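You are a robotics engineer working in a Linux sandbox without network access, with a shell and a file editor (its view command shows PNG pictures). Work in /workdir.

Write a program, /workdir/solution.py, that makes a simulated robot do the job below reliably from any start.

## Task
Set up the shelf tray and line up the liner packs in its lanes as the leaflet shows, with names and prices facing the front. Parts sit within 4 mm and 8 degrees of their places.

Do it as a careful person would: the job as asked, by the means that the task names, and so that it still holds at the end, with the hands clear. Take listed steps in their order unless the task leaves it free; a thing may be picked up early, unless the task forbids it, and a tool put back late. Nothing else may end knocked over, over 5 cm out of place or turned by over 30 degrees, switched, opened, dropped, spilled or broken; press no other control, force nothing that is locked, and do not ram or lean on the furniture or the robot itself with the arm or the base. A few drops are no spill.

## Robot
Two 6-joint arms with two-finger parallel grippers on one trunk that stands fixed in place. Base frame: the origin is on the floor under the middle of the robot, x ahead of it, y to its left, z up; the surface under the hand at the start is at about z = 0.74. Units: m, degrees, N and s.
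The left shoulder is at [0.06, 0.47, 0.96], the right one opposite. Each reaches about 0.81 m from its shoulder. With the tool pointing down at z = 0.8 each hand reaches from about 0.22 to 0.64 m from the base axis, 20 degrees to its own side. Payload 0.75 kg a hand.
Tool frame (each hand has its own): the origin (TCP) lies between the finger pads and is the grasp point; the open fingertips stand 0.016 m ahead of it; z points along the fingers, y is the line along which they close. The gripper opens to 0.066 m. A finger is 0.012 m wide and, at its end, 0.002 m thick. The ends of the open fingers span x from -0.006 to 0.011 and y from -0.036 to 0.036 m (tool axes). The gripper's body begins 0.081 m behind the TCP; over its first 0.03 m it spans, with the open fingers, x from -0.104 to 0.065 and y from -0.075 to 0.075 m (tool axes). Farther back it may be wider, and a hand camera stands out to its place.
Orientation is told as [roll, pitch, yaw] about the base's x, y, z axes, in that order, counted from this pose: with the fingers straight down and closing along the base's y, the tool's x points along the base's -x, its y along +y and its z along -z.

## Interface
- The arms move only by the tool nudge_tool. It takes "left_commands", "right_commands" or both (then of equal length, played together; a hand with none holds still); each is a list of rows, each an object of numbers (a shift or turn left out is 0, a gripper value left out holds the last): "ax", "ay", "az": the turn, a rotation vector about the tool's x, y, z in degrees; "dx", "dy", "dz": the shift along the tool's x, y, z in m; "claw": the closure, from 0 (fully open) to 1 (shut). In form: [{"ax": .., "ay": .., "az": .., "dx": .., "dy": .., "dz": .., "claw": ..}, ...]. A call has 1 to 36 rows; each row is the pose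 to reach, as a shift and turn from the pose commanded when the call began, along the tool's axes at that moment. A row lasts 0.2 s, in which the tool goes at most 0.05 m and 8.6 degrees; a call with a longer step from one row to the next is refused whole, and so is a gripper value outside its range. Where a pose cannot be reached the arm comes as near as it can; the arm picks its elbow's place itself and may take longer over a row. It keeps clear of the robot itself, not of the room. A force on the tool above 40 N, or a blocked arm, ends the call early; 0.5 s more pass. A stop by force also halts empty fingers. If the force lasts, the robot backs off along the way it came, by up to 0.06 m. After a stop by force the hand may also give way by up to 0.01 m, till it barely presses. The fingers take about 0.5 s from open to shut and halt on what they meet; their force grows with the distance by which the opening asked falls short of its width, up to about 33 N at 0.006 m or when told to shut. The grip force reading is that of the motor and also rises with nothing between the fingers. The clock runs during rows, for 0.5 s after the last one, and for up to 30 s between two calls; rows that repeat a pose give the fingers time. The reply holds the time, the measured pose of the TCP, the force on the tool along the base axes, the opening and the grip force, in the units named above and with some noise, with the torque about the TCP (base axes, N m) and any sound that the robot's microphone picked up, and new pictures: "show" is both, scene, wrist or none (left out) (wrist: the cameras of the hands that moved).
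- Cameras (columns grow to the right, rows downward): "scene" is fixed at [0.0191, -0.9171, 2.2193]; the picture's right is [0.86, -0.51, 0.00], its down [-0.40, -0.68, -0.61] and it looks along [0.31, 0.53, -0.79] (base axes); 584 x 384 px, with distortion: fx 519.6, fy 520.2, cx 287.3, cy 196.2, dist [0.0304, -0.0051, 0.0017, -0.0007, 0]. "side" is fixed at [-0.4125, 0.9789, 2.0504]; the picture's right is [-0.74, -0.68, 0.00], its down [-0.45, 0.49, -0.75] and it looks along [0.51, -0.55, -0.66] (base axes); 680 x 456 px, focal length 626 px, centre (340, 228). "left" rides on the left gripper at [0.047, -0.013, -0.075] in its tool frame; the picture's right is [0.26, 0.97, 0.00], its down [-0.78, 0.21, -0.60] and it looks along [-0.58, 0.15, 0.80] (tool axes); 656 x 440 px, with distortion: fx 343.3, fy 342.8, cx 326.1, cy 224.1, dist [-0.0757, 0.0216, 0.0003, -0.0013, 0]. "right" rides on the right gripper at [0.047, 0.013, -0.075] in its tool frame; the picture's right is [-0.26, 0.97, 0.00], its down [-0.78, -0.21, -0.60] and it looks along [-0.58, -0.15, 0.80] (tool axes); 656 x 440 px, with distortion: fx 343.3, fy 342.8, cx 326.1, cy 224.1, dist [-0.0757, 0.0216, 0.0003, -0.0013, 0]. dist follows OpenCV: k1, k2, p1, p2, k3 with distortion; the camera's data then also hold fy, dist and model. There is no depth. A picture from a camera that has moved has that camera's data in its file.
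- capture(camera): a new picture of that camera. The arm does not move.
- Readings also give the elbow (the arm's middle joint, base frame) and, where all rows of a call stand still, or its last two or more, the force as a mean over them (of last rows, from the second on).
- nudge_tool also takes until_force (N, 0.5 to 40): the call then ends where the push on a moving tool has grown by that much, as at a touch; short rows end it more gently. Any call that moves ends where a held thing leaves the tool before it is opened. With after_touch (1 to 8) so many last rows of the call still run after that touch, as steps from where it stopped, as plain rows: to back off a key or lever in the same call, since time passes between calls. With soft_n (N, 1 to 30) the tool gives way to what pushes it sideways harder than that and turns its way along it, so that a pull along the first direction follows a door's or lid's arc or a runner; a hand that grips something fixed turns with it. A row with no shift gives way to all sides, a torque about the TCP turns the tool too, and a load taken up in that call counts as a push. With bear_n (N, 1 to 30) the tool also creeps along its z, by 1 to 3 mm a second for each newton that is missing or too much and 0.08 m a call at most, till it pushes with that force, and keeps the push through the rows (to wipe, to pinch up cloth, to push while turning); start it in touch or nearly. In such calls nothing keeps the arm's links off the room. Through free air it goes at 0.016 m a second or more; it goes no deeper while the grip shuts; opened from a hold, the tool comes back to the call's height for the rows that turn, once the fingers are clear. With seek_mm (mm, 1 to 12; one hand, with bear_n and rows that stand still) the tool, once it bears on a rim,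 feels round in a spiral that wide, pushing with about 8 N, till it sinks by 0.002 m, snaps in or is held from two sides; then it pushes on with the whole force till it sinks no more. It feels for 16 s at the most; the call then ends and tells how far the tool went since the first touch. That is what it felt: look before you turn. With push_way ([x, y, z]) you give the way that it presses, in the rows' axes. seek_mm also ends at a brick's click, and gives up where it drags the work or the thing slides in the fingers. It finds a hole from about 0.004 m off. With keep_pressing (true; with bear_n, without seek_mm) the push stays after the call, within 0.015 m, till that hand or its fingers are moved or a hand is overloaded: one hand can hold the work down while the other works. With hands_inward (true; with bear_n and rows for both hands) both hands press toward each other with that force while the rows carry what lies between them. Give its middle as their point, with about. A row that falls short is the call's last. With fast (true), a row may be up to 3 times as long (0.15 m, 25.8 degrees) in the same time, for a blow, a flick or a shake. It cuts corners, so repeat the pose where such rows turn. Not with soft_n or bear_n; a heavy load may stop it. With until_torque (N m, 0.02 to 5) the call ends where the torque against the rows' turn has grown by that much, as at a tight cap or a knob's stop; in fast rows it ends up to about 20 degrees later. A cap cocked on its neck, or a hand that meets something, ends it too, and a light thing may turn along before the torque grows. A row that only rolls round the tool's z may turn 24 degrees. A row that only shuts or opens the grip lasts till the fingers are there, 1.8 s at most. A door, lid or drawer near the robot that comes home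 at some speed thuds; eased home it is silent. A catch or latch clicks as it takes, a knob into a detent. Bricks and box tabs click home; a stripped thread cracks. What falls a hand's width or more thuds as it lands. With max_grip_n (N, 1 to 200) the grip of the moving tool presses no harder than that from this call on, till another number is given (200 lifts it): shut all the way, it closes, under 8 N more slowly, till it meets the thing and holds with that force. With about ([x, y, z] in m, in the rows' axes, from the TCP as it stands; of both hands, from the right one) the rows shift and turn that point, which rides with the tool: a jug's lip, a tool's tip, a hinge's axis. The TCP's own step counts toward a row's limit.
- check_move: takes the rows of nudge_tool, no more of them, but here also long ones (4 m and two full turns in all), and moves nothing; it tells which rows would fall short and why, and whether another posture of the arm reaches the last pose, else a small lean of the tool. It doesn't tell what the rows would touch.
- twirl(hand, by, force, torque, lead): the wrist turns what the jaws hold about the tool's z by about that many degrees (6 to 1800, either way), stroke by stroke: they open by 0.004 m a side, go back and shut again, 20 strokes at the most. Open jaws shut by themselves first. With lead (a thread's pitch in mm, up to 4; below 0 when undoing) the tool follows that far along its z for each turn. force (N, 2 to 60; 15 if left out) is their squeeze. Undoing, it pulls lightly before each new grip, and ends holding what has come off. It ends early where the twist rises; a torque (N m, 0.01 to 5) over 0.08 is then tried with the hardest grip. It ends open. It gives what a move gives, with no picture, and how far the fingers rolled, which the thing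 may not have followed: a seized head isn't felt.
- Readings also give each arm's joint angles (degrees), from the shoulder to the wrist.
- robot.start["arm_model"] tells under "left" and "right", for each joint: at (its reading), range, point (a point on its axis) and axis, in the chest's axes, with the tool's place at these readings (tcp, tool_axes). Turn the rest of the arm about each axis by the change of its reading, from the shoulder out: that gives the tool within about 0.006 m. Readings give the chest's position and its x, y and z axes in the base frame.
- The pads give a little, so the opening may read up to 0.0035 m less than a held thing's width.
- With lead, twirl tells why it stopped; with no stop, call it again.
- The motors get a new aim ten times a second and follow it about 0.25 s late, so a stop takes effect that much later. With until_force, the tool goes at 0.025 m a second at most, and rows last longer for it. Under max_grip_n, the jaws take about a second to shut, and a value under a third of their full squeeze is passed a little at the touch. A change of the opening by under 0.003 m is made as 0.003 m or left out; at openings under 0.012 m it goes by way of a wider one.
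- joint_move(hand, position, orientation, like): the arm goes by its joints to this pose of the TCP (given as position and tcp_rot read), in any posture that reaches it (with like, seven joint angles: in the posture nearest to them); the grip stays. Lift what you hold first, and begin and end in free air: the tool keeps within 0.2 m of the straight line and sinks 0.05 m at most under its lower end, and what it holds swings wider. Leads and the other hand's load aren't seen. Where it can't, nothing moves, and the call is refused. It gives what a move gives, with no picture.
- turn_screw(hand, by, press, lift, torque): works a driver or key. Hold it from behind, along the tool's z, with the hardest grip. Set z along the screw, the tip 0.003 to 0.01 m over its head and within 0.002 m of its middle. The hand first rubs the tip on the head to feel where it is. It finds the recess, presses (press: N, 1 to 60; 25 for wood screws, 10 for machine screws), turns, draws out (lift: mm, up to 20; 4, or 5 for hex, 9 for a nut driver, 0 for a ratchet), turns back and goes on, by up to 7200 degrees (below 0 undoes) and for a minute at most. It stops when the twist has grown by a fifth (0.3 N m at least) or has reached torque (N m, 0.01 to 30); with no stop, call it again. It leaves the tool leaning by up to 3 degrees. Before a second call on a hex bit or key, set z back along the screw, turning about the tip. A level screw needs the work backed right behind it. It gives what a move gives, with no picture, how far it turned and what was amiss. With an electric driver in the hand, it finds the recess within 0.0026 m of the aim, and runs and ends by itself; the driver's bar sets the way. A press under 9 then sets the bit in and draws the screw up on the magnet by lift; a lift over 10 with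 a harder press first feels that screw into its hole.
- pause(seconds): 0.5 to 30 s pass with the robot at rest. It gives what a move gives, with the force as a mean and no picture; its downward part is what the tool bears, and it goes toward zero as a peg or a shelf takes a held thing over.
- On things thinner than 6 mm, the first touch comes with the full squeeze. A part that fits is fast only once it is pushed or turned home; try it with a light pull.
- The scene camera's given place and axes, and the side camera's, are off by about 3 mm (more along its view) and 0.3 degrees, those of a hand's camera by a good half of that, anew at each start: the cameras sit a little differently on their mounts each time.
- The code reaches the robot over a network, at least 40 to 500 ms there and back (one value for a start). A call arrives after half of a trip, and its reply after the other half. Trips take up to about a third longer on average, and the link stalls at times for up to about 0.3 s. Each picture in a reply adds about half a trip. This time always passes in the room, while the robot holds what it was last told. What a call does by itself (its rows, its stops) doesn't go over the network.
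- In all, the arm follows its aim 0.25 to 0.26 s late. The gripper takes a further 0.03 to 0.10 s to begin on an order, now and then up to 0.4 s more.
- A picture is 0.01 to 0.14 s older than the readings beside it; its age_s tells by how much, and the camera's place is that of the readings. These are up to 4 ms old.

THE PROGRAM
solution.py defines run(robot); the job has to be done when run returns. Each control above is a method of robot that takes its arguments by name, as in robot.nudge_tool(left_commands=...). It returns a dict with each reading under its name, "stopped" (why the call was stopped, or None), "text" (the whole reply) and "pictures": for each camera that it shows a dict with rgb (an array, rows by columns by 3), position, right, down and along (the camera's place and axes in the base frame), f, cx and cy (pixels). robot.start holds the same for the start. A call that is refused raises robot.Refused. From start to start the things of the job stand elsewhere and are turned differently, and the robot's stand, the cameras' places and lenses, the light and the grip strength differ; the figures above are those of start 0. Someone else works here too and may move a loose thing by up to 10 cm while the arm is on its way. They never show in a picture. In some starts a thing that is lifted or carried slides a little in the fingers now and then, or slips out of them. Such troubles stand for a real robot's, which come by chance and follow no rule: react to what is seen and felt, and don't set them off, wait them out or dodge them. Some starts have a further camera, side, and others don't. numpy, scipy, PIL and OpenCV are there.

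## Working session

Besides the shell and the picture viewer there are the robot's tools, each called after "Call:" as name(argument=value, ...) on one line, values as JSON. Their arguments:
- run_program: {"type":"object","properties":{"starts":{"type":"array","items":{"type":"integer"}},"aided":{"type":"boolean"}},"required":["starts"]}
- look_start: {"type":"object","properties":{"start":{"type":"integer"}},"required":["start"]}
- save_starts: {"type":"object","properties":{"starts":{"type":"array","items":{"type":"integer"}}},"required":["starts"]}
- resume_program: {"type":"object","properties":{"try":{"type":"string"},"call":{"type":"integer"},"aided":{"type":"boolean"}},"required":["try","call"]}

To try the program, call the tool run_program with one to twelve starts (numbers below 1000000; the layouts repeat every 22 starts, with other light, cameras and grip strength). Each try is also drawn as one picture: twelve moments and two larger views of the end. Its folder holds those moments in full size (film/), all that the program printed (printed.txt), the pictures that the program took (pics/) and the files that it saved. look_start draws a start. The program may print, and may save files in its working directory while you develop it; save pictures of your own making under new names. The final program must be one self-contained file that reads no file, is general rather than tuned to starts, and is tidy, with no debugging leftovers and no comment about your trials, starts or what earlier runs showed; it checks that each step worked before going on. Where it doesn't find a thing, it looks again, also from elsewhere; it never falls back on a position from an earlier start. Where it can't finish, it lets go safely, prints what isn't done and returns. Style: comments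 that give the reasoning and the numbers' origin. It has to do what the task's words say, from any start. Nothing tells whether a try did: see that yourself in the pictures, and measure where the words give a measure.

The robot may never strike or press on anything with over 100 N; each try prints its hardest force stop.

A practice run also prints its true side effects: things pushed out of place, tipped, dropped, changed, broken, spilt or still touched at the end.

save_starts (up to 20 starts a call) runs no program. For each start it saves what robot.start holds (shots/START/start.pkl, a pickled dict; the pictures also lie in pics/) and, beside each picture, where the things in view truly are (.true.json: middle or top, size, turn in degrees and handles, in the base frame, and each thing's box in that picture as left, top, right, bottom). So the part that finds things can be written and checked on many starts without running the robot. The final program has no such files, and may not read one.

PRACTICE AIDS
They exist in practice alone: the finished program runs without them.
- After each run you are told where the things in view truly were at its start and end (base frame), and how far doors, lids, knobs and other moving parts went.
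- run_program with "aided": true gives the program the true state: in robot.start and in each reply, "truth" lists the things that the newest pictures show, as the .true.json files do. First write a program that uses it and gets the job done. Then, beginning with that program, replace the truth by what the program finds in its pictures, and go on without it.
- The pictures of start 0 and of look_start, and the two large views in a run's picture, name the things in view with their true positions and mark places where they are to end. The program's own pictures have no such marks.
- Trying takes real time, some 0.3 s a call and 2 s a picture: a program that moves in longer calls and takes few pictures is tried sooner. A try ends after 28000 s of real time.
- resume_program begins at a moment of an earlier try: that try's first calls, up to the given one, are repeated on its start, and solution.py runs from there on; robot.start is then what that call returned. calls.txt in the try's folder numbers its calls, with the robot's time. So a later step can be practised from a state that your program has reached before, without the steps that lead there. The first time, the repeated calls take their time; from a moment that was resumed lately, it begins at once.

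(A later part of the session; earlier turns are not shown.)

```bash
cd /workdir; sed -n 280,545p src/g_job.py
```

```text
            return self.measure_held(view, scene, part)
        part.level(support(scene, part.middle())[0])
        if part.is_pack and part.rest():
            return match_pack(view, part, scene, 10 * MM, 0.3, anew=False)
        if part.is_pack:
            return fit_print(view, part, scene, ON_MAT) > 0
        return any(Fit(view, [part], scene, part, prior).good for prior in ((ON_FLOOR, ON_RAIL) if in_tray else (IN_STAND,)))

    def measure_held(self, view, scene, plate):
        """A held plate can slide along the fingers and swing about the line between them."""
        for k in range(4):
            x, y, z = apply(inv(pose(plate.T[:3, :3], TIP - 4 * MM * Z)), plate.T[:3, 3])
            lever = np.eye(6)
            lever[:3, 3:] = [[0, z, -y], [-z, 0, x], [y, -x, 0]]
            fits = (Fit(view, [plate], scene, plate, lever @ spread((slide, 1.2, slide), (1.2, swing, 0.5)) @ lever.T)
                    for slide, swing in ((2, 2), (6, 10)))
            fit = next((fit for fit in fits if fit.good), None)
            if fit is None or np.linalg.norm(fit.moved[:3]) < 2 * MM:       # else the prior may have held it back
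                break
        return k > 0 or fit is not None

    def views_of(self, arm, part, keep_off=()):
        """Pictures of a part from up to three viewpoints that suit it; with the tray, if it is in or over that."""
        heights = (1,) if part.is_pack else (0.3, 1)
        marks = box((-0.5, -0.4, -0.2, 0, 0.2, 0.4, 0.5), (-0.4, 0.4), heights) * (part.length, part.thickness, part.height) / MM
        points, distance, eyes = apply(part.world(), marks), 0.18 + part.length / 3, []
        if self.base_under(part.world()) is self.tray:
            points, distance = np.r_[points, self.tray_points()], max(distance + 0.03, 0.26)

        def dislike(sights):
            # Packs from above; plates obliquely, so that both face and line show; tickets from their printed side.
            across = sights @ part.world()[:3, 1]
            across = across if part.kind.endswith("ticket") else np.abs(across)
            if part.is_pack:
                return (25 if part.rest() else 4) * (1 + sights[:, 2])
            return 16 * (across - 0.45) ** 2 + 4 * (sights[:, 2] + 0.75) ** 2

        for _ in range(3):
            view = self.look(arm, points, distance, dislike, avoid=eyes, keep_off=keep_off)
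            eyes.append(view.eye())
            yield view

    def check(self, arm, part, views=(), place=None):
        """Measures a part in these views or in new ones. A part that is in none of them is forgotten.

        A part in the tray is measured against the tray in the same picture, so that the arm's errors drop out.
        As one picture can err, it counts as off a given place only if all views say so.
        """
        expected, found = part.T, None
        for view in itertools.chain(views, self.views_of(arm, part)):
            sure = part.parent is not self.tray or self.see_tray(view, arm)
            if (sure or found is None) and self.measure(view, arm, part):
                found = part.T
                if sure and (place is None or place.filled()):
                    break
            part.T = expected
        if found is None:
            self.forget(part)
            return False
        part.T = found
        return True

    def missing(self):
        return [kind for kind in KINDS if sum(p.kind == kind for p in self.parts) < sum(p.kind == kind for p in self.places)]

    def survey(self):
        """Looks over the mat and the table round it until all parts are known; first where one went missing."""
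        beside = [(x, y * side) for x, y in ((10, 250), (60, 320), (-70, 300), (60, 200)) for side in (1, -1)]
        around = [(x, y) for x in (-200, -50, 100) for y in (-440, -300, -150, 0, 150, 300, 440)]
        spots = [apply(self.mat.world(), np.array([x, y, 35]) * MM) for x, y in beside + around]
        if self.lost_at is not None:
            spots = [self.lost_at] * 2 + sorted(spots, key=lambda s: np.linalg.norm(s - self.lost_at))
        # Things on the table match a pack's face by up to 0.4 and a pack's bare end by as little, so the first
        # round for packs takes only what is sure.
        for packs, least in ((True, 0.45), (True, 0.33), (False, None)):
            eyes = []
            for k in range(len(spots)):
                wanted = [kind for kind in self.missing() if kind.endswith("pack") == packs]
                if not wanted:
                    break
                alike = [p.middle() for p in self.parts if p.is_pack == packs]
                if k == len(beside) and alike and self.lost_at is None:     # the rest will be near their like
                    spots[k:] = sorted(spots[k:], key=lambda s: np.linalg.norm(s - np.mean(alike, 0)))
                spot = spots[k]
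                arm = self.arms[bool(spot[1] < 0)]
                # Packs show best from above; plates obliquely, from the outside and from the robot's side in turn.
                way = -Z if packs else turn(Z, -arm.side * (55, 80, 15)[k // 2 % 3]) @ turn(Y, 56) @ X
                view = self.look(arm, spot + box((-110, 0, 110), (-70, 0, 70), (0,)), 0.25 if packs else 0.3,
                                 lambda sights: 25 * (1 - sights @ way), avoid=eyes)
                eyes.append(view.eye())
                found = self.new_packs(arm, view, spot, wanted, least) if packs else find_plates(view, self.scene(arm), wanted)
                for part in found:
                    part.put(part.T, self.tray if self.base_under(part.T) is self.tray else None)
                    self.parts.append(part)
        self.searched = True

    def new_packs(self, arm, view, spot, wanted, least):
        """The packs in a view that aren't known yet. One that went missing may have fallen over."""
        found = [pack for pack in find_packs(view, self.things()[:2])
                 if all(np.linalg.norm((p.middle() - pack.middle())[:2]) > 0.04 for p in self.parts if p.is_pack)]
        if self.lost_at is None:
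            return found
        hints = (Part(kind, shift(*spot)) for kind in wanted)
        hints = found or [pack for pack in hints if match_pack(view, pack, self.things(), 0.12, 0.27)][:1]
        packs = []
        for pack in hints:      # only a look from right above tells which face is up
            view = self.look(arm, pack.middle() + box((-45, 45), (-45, 45), (25,)), 0.17, lambda s: 25 * (1 + s[:, 2]))
            scene = self.things() + packs
            if match_pack(view, pack, scene, 0.02, least) or pack in found and fit_print(view, pack, scene, ON_MAT, 0.9):
                packs.append(pack)
        return packs

    # ------------------------------------------------------------ planning

    def blockers(self, hand, part, T, room=-2 * MM):
        """What is in the way of a hand round a part at T. The fingertips need this room, or may brush a neighbour."""
        found = [thing for thing in self.things(but=part) if clearance(hand[:2], [thing], 2 * MM) <= room
                 or clearance(hand[2:4], [thing], 4 * MM) < 4 * MM or clearance(hand[4:], [thing], 6 * MM) < 6 * MM]
        return found + [part] * int(clearance(hand[4:], [Frame(T, None, part.shape)], 6 * MM) < 6 * MM)

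    def hand_at(self, arm, part, T, G):
        """The hand round a part at T, with the least opening that will do; one that leans opens wide."""
        return arm.hand(T @ G, OPEN if abs((T @ G)[2, 1]) > 0.2 else part.span(G) + 3 * MM)

    def effort(self, arm, tools):
        """The cost of working at these tool poses, with the lift from there. An upright hand is best."""
        tilt = np.arccos(np.clip(-tools[..., 2, 2], -1, 1)) / DEG
        grazing = np.maximum(-tools[..., 2, 0], 0)      # with its side of the hand down, the camera sees little
        cost = arm.strain(tools) + arm.strain(shift(z=LIFT) @ tools) + (tilt / 50) ** 2 + 1.5 * grazing
        return np.where(tilt < 66, cost, np.inf)

    def easiest(self, G, start, goal):
        """The arms and grips that reach a thing at both poses, the easiest first."""
        cost = np.array([self.effort(arm, start @ G) + self.effort(arm, goal @ G) for arm in self.arms])
        return [(self.arms[i], G[k]) for i, k in zip(*np.unravel_index(np.argsort(cost, None), cost.shape)) if cost[i, k] < np.inf]

    def free(self, part, poses, room, keep_off=()):
        """Those of the poses in which a part would have that much room round it."""
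        others = [p for p in self.parts if p is not part] + list(keep_off)
        return [T for T in poses if clearance([Frame(T, None, part.shape)], others) > room]

    def spots(self, pack, rests=(0,), keep_off=()):
        """Free places for a pack on the left of the mat, where no stands are."""
        grid = itertools.product(range(-120, 61, 45), range(165, 391, 45), range(0, 360, 90), rests)
        poses = [pack.resting(self.mat.world() @ flat(x * MM, y * MM, 0, yaw), rest) for x, y, yaw, rest in grid]
        return self.free(pack, poses, 14 * MM, keep_off)

    def route(self, part, place, movable):
        """Plans a part's way to its place, with the stops where it may be set down to be taken anew."""
        if part.rest():     # a fallen pack is first stood up on the mat, if need be by way of an end
            return self.plan(part, self.spots(part), self.spots(part, {4, 5, part.rest()}), movable)
        if part.is_pack:
            lanes = [self.tray.T @ flat(-70 * MM, y * MM, FLOOR * MM, -90) for y in (LANE / 2, -LANE / 2)]
            stops = self.free(part, lanes, 5 * MM) + self.spots(part)
        else:
            slots = [T for p in self.places if p is not place and KINDS[p.kind][0] == KINDS[part.kind][0] for T in p.poses()]
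            stops = self.free(part, slots, 1 * MM)
        return self.plan(part, place.poses(place.entry), stops, movable)

    def plan(self, part, goals, stops, movable):
        """The first leg of the cheapest way to a goal, over at most two stops: (cost, arm, grip, destination).

        Movable packs may be in the hand's way at the start, at the cost of setting them aside.
        """
        G, cost = grips(part)
        poses = [part.world()] + goals + stops
        effort = np.array([[self.effort(arm, T @ G) + cost / 2 for arm in self.arms] for T in poses])
        checked = set()
        while True:
            # The cost of going on from each pose with no further leg, with one and with two.
            onward = [np.r_[np.inf, np.zeros(len(goals)), np.full(len(stops), np.inf)]]
            for _ in range(2):
                by_grip = (effort + onward[-1][:, None, None]).min(0)
                onward.append(np.minimum(onward[-1], np.r_[np.inf, (effort[1:] + by_grip).min((1, 2)) + STOP]))
            legs, a = [], 0
            while not 0 < a <= len(goals):
                total = effort[a] + effort + onward.pop()[:, None, None]
                b, i, k = np.unravel_index(total.argmin(), total.shape)
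                if total[b, i, k] == np.inf:
                    return np.inf, None, None, None
                legs.append((total[b, i, k], a, b, i, k))
                a = b
            # Room for the hand takes long to check, so that is only done along the best way, till one holds.
            new = {(p, k) for _, a, b, _, k in legs for p in (a, b)} - checked
            if not new:
                total, _, b, i, k = legs[0]
                return total, self.arms[i], G[k], poses[b]
            checked |= new
            for p, k in new:
                found = self.blockers(self.hand_at(self.arms[0], part, poses[p], G[k]), part, poses[p])
                effort[p, :, k] += sum(ASIDE if p == 0 and thing in movable else np.inf for thing in found)

    def next_leg(self, place):
        """The next move toward filling a place: (part, arm, grip, destination). A pack in the way goes first."""
        loose = [p for p in self.parts if p not in [other.part for other in self.places]]
        choice = [place.part] if place.part else [p for p in loose if p.kind == place.kind]
        if not choice:
            self.searched = False
            raise Stuck(f"no {place.kind} is to be seen")
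        movable = [p for p in loose if p.is_pack]
        while True:
            part, (cost, arm, G, goal) = min(((p, self.route(p, place, movable)) for p in choice), key=lambda o: o[1][0])
            if cost == np.inf:
                for doubted in loose:       # it, or a pack that seems in the way, may have been seen wrongly
                    if doubted.is_pack or doubted in choice:
                        self.forget(doubted)
                raise Stuck(f"the {place.kind} is out of reach")
            hand = self.hand_at(arm, part, part.world(), G)
            found = self.blockers(hand, part, part.world())
            if not found:
                place.part = part
                return part, arm, G, goal
            for pack in found:
                cost, arm, G, goal = self.plan(pack, self.spots(pack, {pack.rest()}, hand), [], [])
                if cost < np.inf:
                    return pack, arm, G, goal
            movable = [p for p in movable if p not in found]

    # ------------------------------------------------------------ moving the tray

    def drag_tray(self, goal, handles, squeeze):
        """Slides the tray to a pose with the hand at one of these tool poses (tray frame), watched by the other."""
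        start = self.tray.T
        arm, handle = next(((arm, G) for arm, G in self.easiest(handles, start, goal)
                            if clearance(arm.hand(start @ G, 0.03)[2:], self.things(), 4 * MM) >= 4 * MM), (None, None))
        if arm is None:
            raise Stuck("the tray is out of reach")
        G = handle
        self.park(arm.other)
        arm.open(24 * MM if squeeze else OPEN)
        self.travel(arm, arm.joints(shift(z=LIFT) @ start @ G))
        swept = arm.limbs(arm.joints(start @ G)) + arm.limbs(arm.joints(goal @ G))
        self.check_tray(arm.other, swept)
        beside = self.tray.T @ shift(0 if squeeze else -8 * MM) @ G
        arm.settle(shift(z=0.02) @ beside, TIP[None], 1 * MM)
        if arm.settle(beside, TIP[None], 1.5 * MM, pace=8 * MM):
            if squeeze:
                arm.shut(FIRM)
            # The pushing hand can't take back an overshoot, so it covers ever less of what is left, with a look between.
            for short in (0, 0) if squeeze else (0.06, 0.025, 0.01, 0.004, 0.0015) + (0.0005,) * 8:
                if np.linalg.norm(difference(self.tray.T, goal)[:2]) > short + (4 * MM if squeeze else 0.5 * MM):
                    if not self.drag(arm, goal @ shift(-short), G):
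                        break
                    self.check_tray(arm.other, swept, again=True)
                    G = inv(self.tray.T) @ arm.tool.T
                    G[2, 3] = handle[2, 3]
            # Take the strain out of the arm before letting go.
            arm.drag = np.zeros(6)
            arm.send([arm.q - play(arm.side, arm.q)[0]] * 2)
        if squeeze:
            arm.open(24 * MM)
        else:
            arm.line(shift(-5 * MM) @ arm.tool.T)
        arm.line(shift(z=LIFT) @ arm.tool.T)
        self.check_tray(arm.other, swept, again=True)

    def drag(self, arm, goal, G):
        """Leads the tray with the tool at G in it. Its friction holds the soft joints back, which is made up for."""
        start, way = self.tray.T, difference(self.tray.T, goal)
        legs = int(np.linalg.norm(way[:3]) / 0.025) + 1
        for share in np.arange(1, legs + 1) / legs:
            aim = start @ step(way * share) @ G
            if not arm.line(aim, pace=8 * MM, learn=False):
                break
            aim[2, 3] += np.clip(arm.tool.T[2, 3] - aim[2, 3], -3 * MM, 3 * MM)      # else the fingers bear on the mat
            arm.drag += np.clip(0.7 * (arm.q - arm.joints(aim)), -1.5, 1.5)
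```

```bash
cd /workdir; cat src/a_geo.py src/b_shape.py src/c_models.py
```

```text
import copy
import itertools

import cv2
import numpy as np
from scipy.optimize import least_squares
from scipy.spatial import ConvexHull
from scipy.spatial.transform import Rotation

# ---------------------------------------------------------------- poses (4 x 4 matrices, m)

MM = 0.001
DEG = np.pi / 180
X, Y, Z = np.eye(3)
DOWN = np.diag([-1.0, 1.0, -1.0])       # the tool's axes at roll, pitch and yaw 0


def turn(axis, degrees):
    return cv2.Rodrigues(np.asarray(axis, float) * degrees * DEG)[0]


def rotvec(R):
    return Rotation.from_matrix(R).as_rotvec()


def pose(R=np.eye(3), t=(0, 0, 0)):
    T = np.eye(4)
    T[:3, :3], T[:3, 3] = R, t
    return T


def shift(x=0.0, y=0.0, z=0.0):
    return pose(t=(x, y, z))


def flat(x, y, z, yaw=0.0):
    return pose(turn(Z, yaw), (x, y, z))


def inv(T):
    return pose(T[:3, :3].T, -T[:3, :3].T @ T[:3, 3])


def apply(T, points):
    return np.asarray(points) @ T[:3, :3].T + T[:3, 3]


def step(x):
    """The pose for a shift x[:3] and a turn x[3:] (m, rad)."""
    return pose(turn(x[3:], 1 / DEG), x[:3])


def difference(A, B):
    """Shift and turn from A to B, in A's axes."""
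    D = inv(A) @ B
    return np.r_[D[:3, 3], rotvec(D[:3, :3])]


def yaw_of(T):
    return np.arctan2(T[1, 0], T[0, 0]) / DEG


def unit(v):
    return v / np.linalg.norm(v, axis=-1, keepdims=True)


def spread(shift_mm, turn_deg):
    """The covariance of a pose from its standard deviations, each one number or one per axis."""
    return np.diag(np.r_[np.ones(3) * shift_mm * MM, np.ones(3) * turn_deg * DEG] ** 2 + 1e-14)


# ---------------------------------------------------------------- shapes

# Colours as the hands' cameras show them. Only ratios are used, so light and colour cast drop out.
COLOURS = {
    "white": (185, 195, 205), "shade": (115, 122, 132), "rail": (68, 75, 85), "mat": (105, 115, 130),
    "rim": (105, 85, 55), "table": (150, 132, 100), "leaflet": (160, 160, 150), "robot": (28, 28, 30),
    "teal": (32, 70, 78), "yellow": (90, 78, 30), "rose": (120, 58, 82), "black": (33, 37, 45),
    "plain": (142, 146, 152), "film": (150, 150, 150),
}
COLOUR_NAMES = list(COLOURS)
LOG_COLOURS = np.log(np.array(list(COLOURS.values()), float) + 10)


def contrast(own, behind):
    """The change of log colour across an outline; zero where it doesn't show reliably."""
    change = LOG_COLOURS[COLOUR_NAMES.index(behind)] - LOG_COLOURS[COLOUR_NAMES.index(own)]
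    if own in ("rim", "shade", "film"):                         # side faces and packs: their look varies
        return 0 * change
    if behind == "film" and own not in ("teal", "yellow", "black") or {own, behind} == {"white", "plain"}:
        return 0 * change
    if own in ("rail", "mat"):                                  # lit bevels are as grey as the mat
        return change * (behind in {"rail": ["white"], "mat": ["rim", "table"]}[own])
    if {own, behind} & {"teal", "yellow", "rose"}:              # glossy: light or dark by the angle, but of one hue
        change = change - change.mean()
    return change * (np.linalg.norm(change) > 0.3)


CONTRAST = np.array([[contrast(own, behind) for behind in COLOURS] for own in COLOURS])


def box(x, y, z):
    """Corners of a box from its ranges in mm."""
    return np.array(list(itertools.product(x, y, z)), float) * MM


class Shape:
    """Convex solids, each given by its corners and a colour name."""

    def __init__(self, solids, spacing=8 * MM):
        planes, edges = [], []
        for k, (points, _) in enumerate(solids):
            hull = ConvexHull(points)
            planes.append(np.unique(np.round(hull.equations, 7) + 0.0, axis=0))
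            for i, neighbours in enumerate(hull.neighbors):
                for corner, j in enumerate(neighbours):
                    n1, n2 = hull.equations[[i, j], :3]
                    if j > i and n1 @ n2 < 1 - 1e-8:
                        a, b = points[np.delete(hull.simplices[i], corner)]
                        edges.append((a, b, n1, n2, k))
        most = max(map(len, planes))
        self.planes = np.array([np.resize(p, (most, 4)) for p in planes], np.float32)
        self.low = np.array([p.min(0) for p, _ in solids], np.float32)
        self.high = np.array([p.max(0) for p, _ in solids], np.float32)
        self.colour = np.array([COLOUR_NAMES.index(c) for _, c in solids])
        self.a, self.b, self.n1, self.n2, self.solid = map(np.array, zip(*edges))
        self.corners = np.concatenate([p for p, _ in solids])
        self.samples = np.concatenate([np.linspace(a, b, int(np.linalg.norm(b - a) / spacing) + 2)
                                       for a, b in zip(self.a, self.b)])
        self.middle = (self.low.min(0) + self.high.max(0)) / 2
        self.half = self.high.max(0) - self.middle

    def cast(self, origin, rays):
        """Distance along each ray to the first solid hit, and that solid's colour."""
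        origin, rays = origin.astype(np.float32), rays.astype(np.float32) + 1e-12
        distance, colour = np.full(len(rays), np.inf), np.full(len(rays), -1)
        near, far = 0, np.inf
        for i in range(3):
            t0 = (self.low[:, i] - origin[i]) / rays[:, i, None]
            t1 = (self.high[:, i] - origin[i]) / rays[:, i, None]
            near, far = np.maximum(near, np.minimum(t0, t1)), np.minimum(far, np.maximum(t0, t1))
        r, k = np.nonzero(near <= far)
        slope = (self.planes[k, :, :3] @ rays[r, :, None])[..., 0] + 1e-12
        t = -(self.planes[..., :3] @ origin + self.planes[..., 3])[k] / slope
        enter = np.where(slope < 0, t, -np.inf).max(1, initial=-np.inf)
        hit = np.nonzero((enter < np.where(slope > 0, t, np.inf).min(1, initial=np.inf)) & (enter > 0))[0]
        hit = hit[np.argsort(-enter[hit])]
        distance[r[hit]], colour[r[hit]] = enter[hit], self.colour[k[hit]]
        return distance, colour

    def clearance(self, points, enough):
        """A lower bound on the points' distance from the shape (negative inside), up to enough."""
        points = points[(np.abs(points - self.middle) < self.half + enough).all(1)]
        heights = points @ self.planes[..., :3].transpose(0, 2, 1) + self.planes[:, None, :, 3]
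        return heights.max(2).min(initial=enough)


class Frame:
    """A pose T in its parent frame, with a shape if it is a thing."""

    def __init__(self, T, parent=None, shape=None):
        self.T, self.parent, self.shape = T, parent, shape

    def world(self):
        return self.T if self.parent is None else self.parent.world() @ self.T

    def within(self, other):
        return self is other or (self.parent is not None and self.parent.within(other))

    def put(self, T, parent=None):
        """Sets the pose in the base frame, and the frame that it rides with from here on."""
        self.T, self.parent = T if parent is None else inv(parent.world()) @ T, parent


def cast(things, origin, rays):
    """Distance along each ray to the first thing hit, and the colour there."""
    distance, colour = np.full(len(rays), np.inf), np.full(len(rays), -1)
    for thing in things:
        T = thing.world()
        d, c = thing.shape.cast(apply(inv(T), origin), rays @ T[:3, :3])
        nearer = d < distance
        distance[nearer], colour[nearer] = d[nearer], c[nearer]
    return distance, colour


def clearance(movers, things, enough=0.02):
    """The least distance between two groups of things, up to enough."""
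    for thing in things:
        to_thing = inv(thing.world())
        for mover in movers:
            T, a, b = to_thing @ mover.world(), mover.shape, thing.shape
            if (np.abs(apply(T, a.middle) - b.middle) < b.half + np.abs(T[:3, :3]) @ a.half + enough).all():
                enough = min(b.clearance(apply(T, a.samples), enough), a.clearance(apply(inv(T), b.corners), enough))
    return enough


# ---------------------------------------------------------------- the kit (mm, measured in close-up pictures)

MAT_TOP = 0.748                 # m; the mat is 8 mm thick and lies on the table
FLOOR, RAIL_TOP = 5.5, 17.6     # above the tray's underside
BACK_X, FENCE_X, TICKET_X = 137.9, -122.0, -136.8       # the cross slots, from the tray's middle
LANE = 88.4                     # from divider to divider
PACK_X = (97.0, 37.8, -21.4, -80.6)                     # four packs spread evenly over a lane, as drawn
KINDS = {                       # length, thickness, height, colour
    "back plate": (192, 3, 70, "black"), "divider": (245, 3, 42, "teal"), "fence": (192, 3, 38, "yellow"),
    "plain ticket": (56, 3, 36, "plain"), "rose ticket": (56, 3, 36, "rose"),
    "plain pack": (73, 51, 59, "film"), "rose pack": (73, 51, 59, "film"),
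}


def part_shape(kind, standing):
    """A part's solids; on the mat, the blocks of its stand and their shade hide a plate's lowest 10 mm."""
    length, thickness, height, colour = KINDS[kind]
    x, y = np.array([-0.5, 0.5]) * length, np.array([-0.5, 0.5]) * thickness
    solids = [(box(x, y, (0, height)), colour)]
    if colour == "black":       # its glossy top edge shows light or dark, so the outline is put halfway across it
        solids = [(np.r_[box(x, y, (0, height - 5)), box(x, (0,), (height,))], colour)]
    if colour == "plain":       # only its top edge and its printed face are lighter than the mat
        solids = [(box(x, y, (0, height)), "shade"), (box(x * 1.001, y * 1.01, (height, height + 0.1)), "white"),
                  (box(x * 1.001, (y[0] - 0.1, y[0]), (0, height - 0.1)), colour)]
    if standing and colour != "film":
        solids.append((box(x * 1.005, y * 1.2, (0, 10)), "film"))
    return Shape(solids)


SHAPES = {(kind, standing): part_shape(kind, standing) for kind in KINDS for standing in (False, True)}


# The ways in which a pack can rest: upright, on its back, on its front, upside down and on either end.
RESTS = [turn(X, 0), turn(X, -90), turn(X, 90), turn(X, 180), turn(Y, 90), turn(Y, -90)]


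class Part(Frame):
    """A plate, ticket or pack. Origin: the middle of its underside; x runs along it; any print faces -y."""

    def __init__(self, kind, T, standing=True):
        super().__init__(T, None, SHAPES[kind, standing])
        self.kind, self.is_pack = kind, kind.endswith("pack")
        self.length, self.thickness, self.height = self.size = np.array(KINDS[kind][:3]) * MM

    def ends(self):
        """The ends of its underside, in its parent's frame."""
        return apply(self.T, box((-0.5, 0.5), (0,), (0,)) * self.length / MM)

    def middle(self):
        return apply(self.world(), self.height / 2 * Z)

    def rest(self):
        """Which of the RESTS it is nearest to."""
        return int(np.argmax([R[2] @ self.world()[2, :3] for R in RESTS]))

    def resting(self, T, rest):
        """Its pose when it rests in one of these ways with its middle over the level pose T."""
        return T @ pose(RESTS[rest], np.abs(RESTS[rest][2]) @ self.size / 2 * Z) @ shift(z=-self.height / 2)

    def yaw(self):
        return yaw_of(self.world()[:3, :3] @ RESTS[self.rest()].T)

    def level(self, z):
        """Sets it squarely on ground at that height, so that the errors of one fit after another don't add up."""
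        self.put(self.resting(flat(*self.middle()[:2], z, self.yaw()), self.rest()), self.parent)

    def span(self, G):
        """Its size between the fingers of a tool at G."""
        return self.size[np.abs(G[:3, 1]).argmax()]


def tray_shape():
    def rail(x, y, bevel, bevel_height):
        inner = [(a + bevel, b - bevel) for a, b in (sorted(x), sorted(y))]
        return np.r_[box(x, y, (FLOOR, RAIL_TOP - bevel_height)), box(*inner, (RAIL_TOP,))], "rail"

    def slot_floor(x, y):
        return box(x, y, (FLOOR, FLOOR + 0.5)), "rail"

    solids = [(box((-145.7, 145.3), (-102, 102), (FLOOR - 0.1, FLOOR)), "white"),
              (box((-145.68, 145.28), (-101.98, 101.98), (0, FLOOR - 0.2)), "shade")]
    for x, y, half in ((BACK_X, 0, 97.5), (FENCE_X, 0, 97.5), (TICKET_X, LANE / 2, 29.3), (TICKET_X, -LANE / 2, 29.3)):
        solids.append(slot_floor((x - 4, x + (10 if y else 4)), (y - half, y + half)))
        for s in (-1, 1):
            solids.append(rail((x + 2 * s, x + 5.85 * s), (y - half, y + half), 1.6, 2.5))
            solids.append(rail((x - 5.9, x + 5.9), (y + half * s, y + (half + 3.85) * s), 1.6, 2.5))
    for y, x in itertools.product((-LANE, 0, LANE), ((-116, -84.7), (100.5, 132))):
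        solids.append(slot_floor(x, (y - 2, y + 2)))
        solids += [rail(x, (y + 1.8 * s, y + 4.75 * s), 1.3, 3.2) for s in (-1, 1)]
    return Shape(solids)


def mat_shape():
    """The mat, the table round it and the leaflet that leans behind it; origin in the middle of its top."""
    return Shape([(box((-169.7, 169.7), (-430, 430), (-0.1, 0)), "mat"),
                  (box((-169.68, 169.68), (-429.98, 429.98), (-8, -0.2)), "rim"),
                  (box((169.7, 182), (-430, 430), (-8, -7)), "shade"),
                  (box((-340, 300), (-900, 600), (-40, -8)), "table"),
                  (np.r_[box((178, 183), (-205, 205), (-8,)), box((258, 263), (-205, 205), (265,))], "leaflet")], 1.0)


PRINTS = {                      # the film, the light wave, the dark wave and lettering
    "plain pack": ((205, 220, 235), (125, 170, 215), (25, 75, 150)),
    "rose pack": ((230, 100, 150), (232, 175, 205), (125, 25, 65)),
}


def pack_face(kind, rest, x, y):
    """The colours of the face that is up in one of the RESTS, at places (mm) from its middle."""
    film, light, dark = np.array(PRINTS[kind], float)
    rgb, label, ink = np.ones(x.shape + (3,)) * film, COLOURS["white"], (0, 0, 0)
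    if rest < 2:        # top and front have the same print: the name, a line of text and two waves
        y = y * (1, 51 / 59)[rest]
        rgb[y < -13.3 - 1.8 * np.cos((x + 7.2) * 2 * np.pi / 23.7)] = light
        rgb[y < -18.4 + 1.8 * np.cos((x + 2.5) * 2 * np.pi / 23.7)] = dark
        patches = [(18.4, 8.8, 2.5, dark, 0.47), (25.1, -0.8, 1.9, dark, 0.4)]
    elif rest == 2:     # the back: a label with a bar code, small print and a heading
        patches = [(21.5, 13.5, 12.5, label, 1), (17, 12.3, 7.8, ink, 0.5), (29, -8.5, 6.5, dark, 0.15), (27.5, -22.5, 2.3, dark, 0.45)]
    elif rest == 3:     # the underside: a label with two lines
        patches = [(26, 0, 13, label, 1), (22, 4.5, 1.8, ink, 0.3), (13.7, -6.3, 1.8, ink, 0.2)]
    else:               # an end: the seam
        patches = [(6, 0, 26, light, 0.6)]
    for half_width, middle, half_height, colour, cover in patches:
        inside = (np.abs(x) < half_width) & (np.abs(y - middle) < half_height)
        rgb[inside] += cover * (colour - rgb[inside])
    return rgb


def pack_print(kind, blur, pitch):
    """Points on a pack's domed top and their colours."""
    x, y = np.meshgrid(np.arange(-36, 36.1, 0.5), np.arange(-28, 28.1, 0.5))
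    rgb, n = cv2.GaussianBlur(pack_face(kind, 0, x, y), (0, 0), 2 * blur), round(2 * pitch)
    x, y, rgb = (a[12:97:n, 12:133:n] for a in (x, y, rgb))     # 6 mm clear of the rounded edges
    off_centre = 1.0 if kind == "plain pack" else 1.7
    return np.dstack([x + off_centre, y, 63 - 3.0 * (x / 36) ** 2 - 3.7 * (y / 25) ** 2]) * MM, rgb


def tint(kind, rgb):
    """How strongly pixels have the hue of a pack's print, whatever the light: blue over red, or red over green."""
    more, less = (2, 0) if kind == "plain pack" else (0, 1)
    return np.log((rgb[..., more] + 10) / (rgb[..., less] + 10))


# ---------------------------------------------------------------- the hand (mm, tool axes)

def finger_shapes(side):
    """The wedge of a finger and its knuckle, from the pad's place (side: +1 or -1 along y)."""
    wedge = np.r_[box((-1.55, 8.4), (0, 1.8), (16,)),
                  np.array([(-20.75, 5.2, -38), (15.4, 5.2, -38), (19.1, 25.4, -38), (-10, 25.4, -38)]) * MM]
    knuckle = [box((6, 25), (4, 28), (-64, -45)), np.r_[wedge[4:], box((-28, 16), (7, 32), (-81,))]]
    return [Shape([(p * (1, side, 1), "robot") for p in solids], spacing)
            for solids, spacing in (([wedge], 2 * MM), (knuckle, 8 * MM))]


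FINGERS = {side: finger_shapes(side) for side in (-1, 1)}
TIP = np.array([3.4, 0, 16]) * MM       # between the ends of the fingers
OPEN = 0.066
# The body as the robot's description bounds it, the camera beside it, and the wrist behind both.
BODY = Shape([(box((-104, 65), (-75, 75), (-125, -81)), "robot"), (box((48, 68), (-35, 35), (-81, -76)), "robot"),
              (box((-50, 60), (-45, 45), (-230, -125)), "robot")], 12 * MM)
LINK = Shape([(box((-20, 320), (-45, 45), (-45, 45)), "robot")], 20 * MM)       # upper arm or forearm


def camera_mount(side):
    """The described place of a hand's camera (side: +1 left, -1 right)."""
    return pose(turn(Z, 165.15 * side) @ turn(Y, 36.62) @ turn(Z, -90), np.array([47.2, -12.45 * side, -75.45]) * MM)
```

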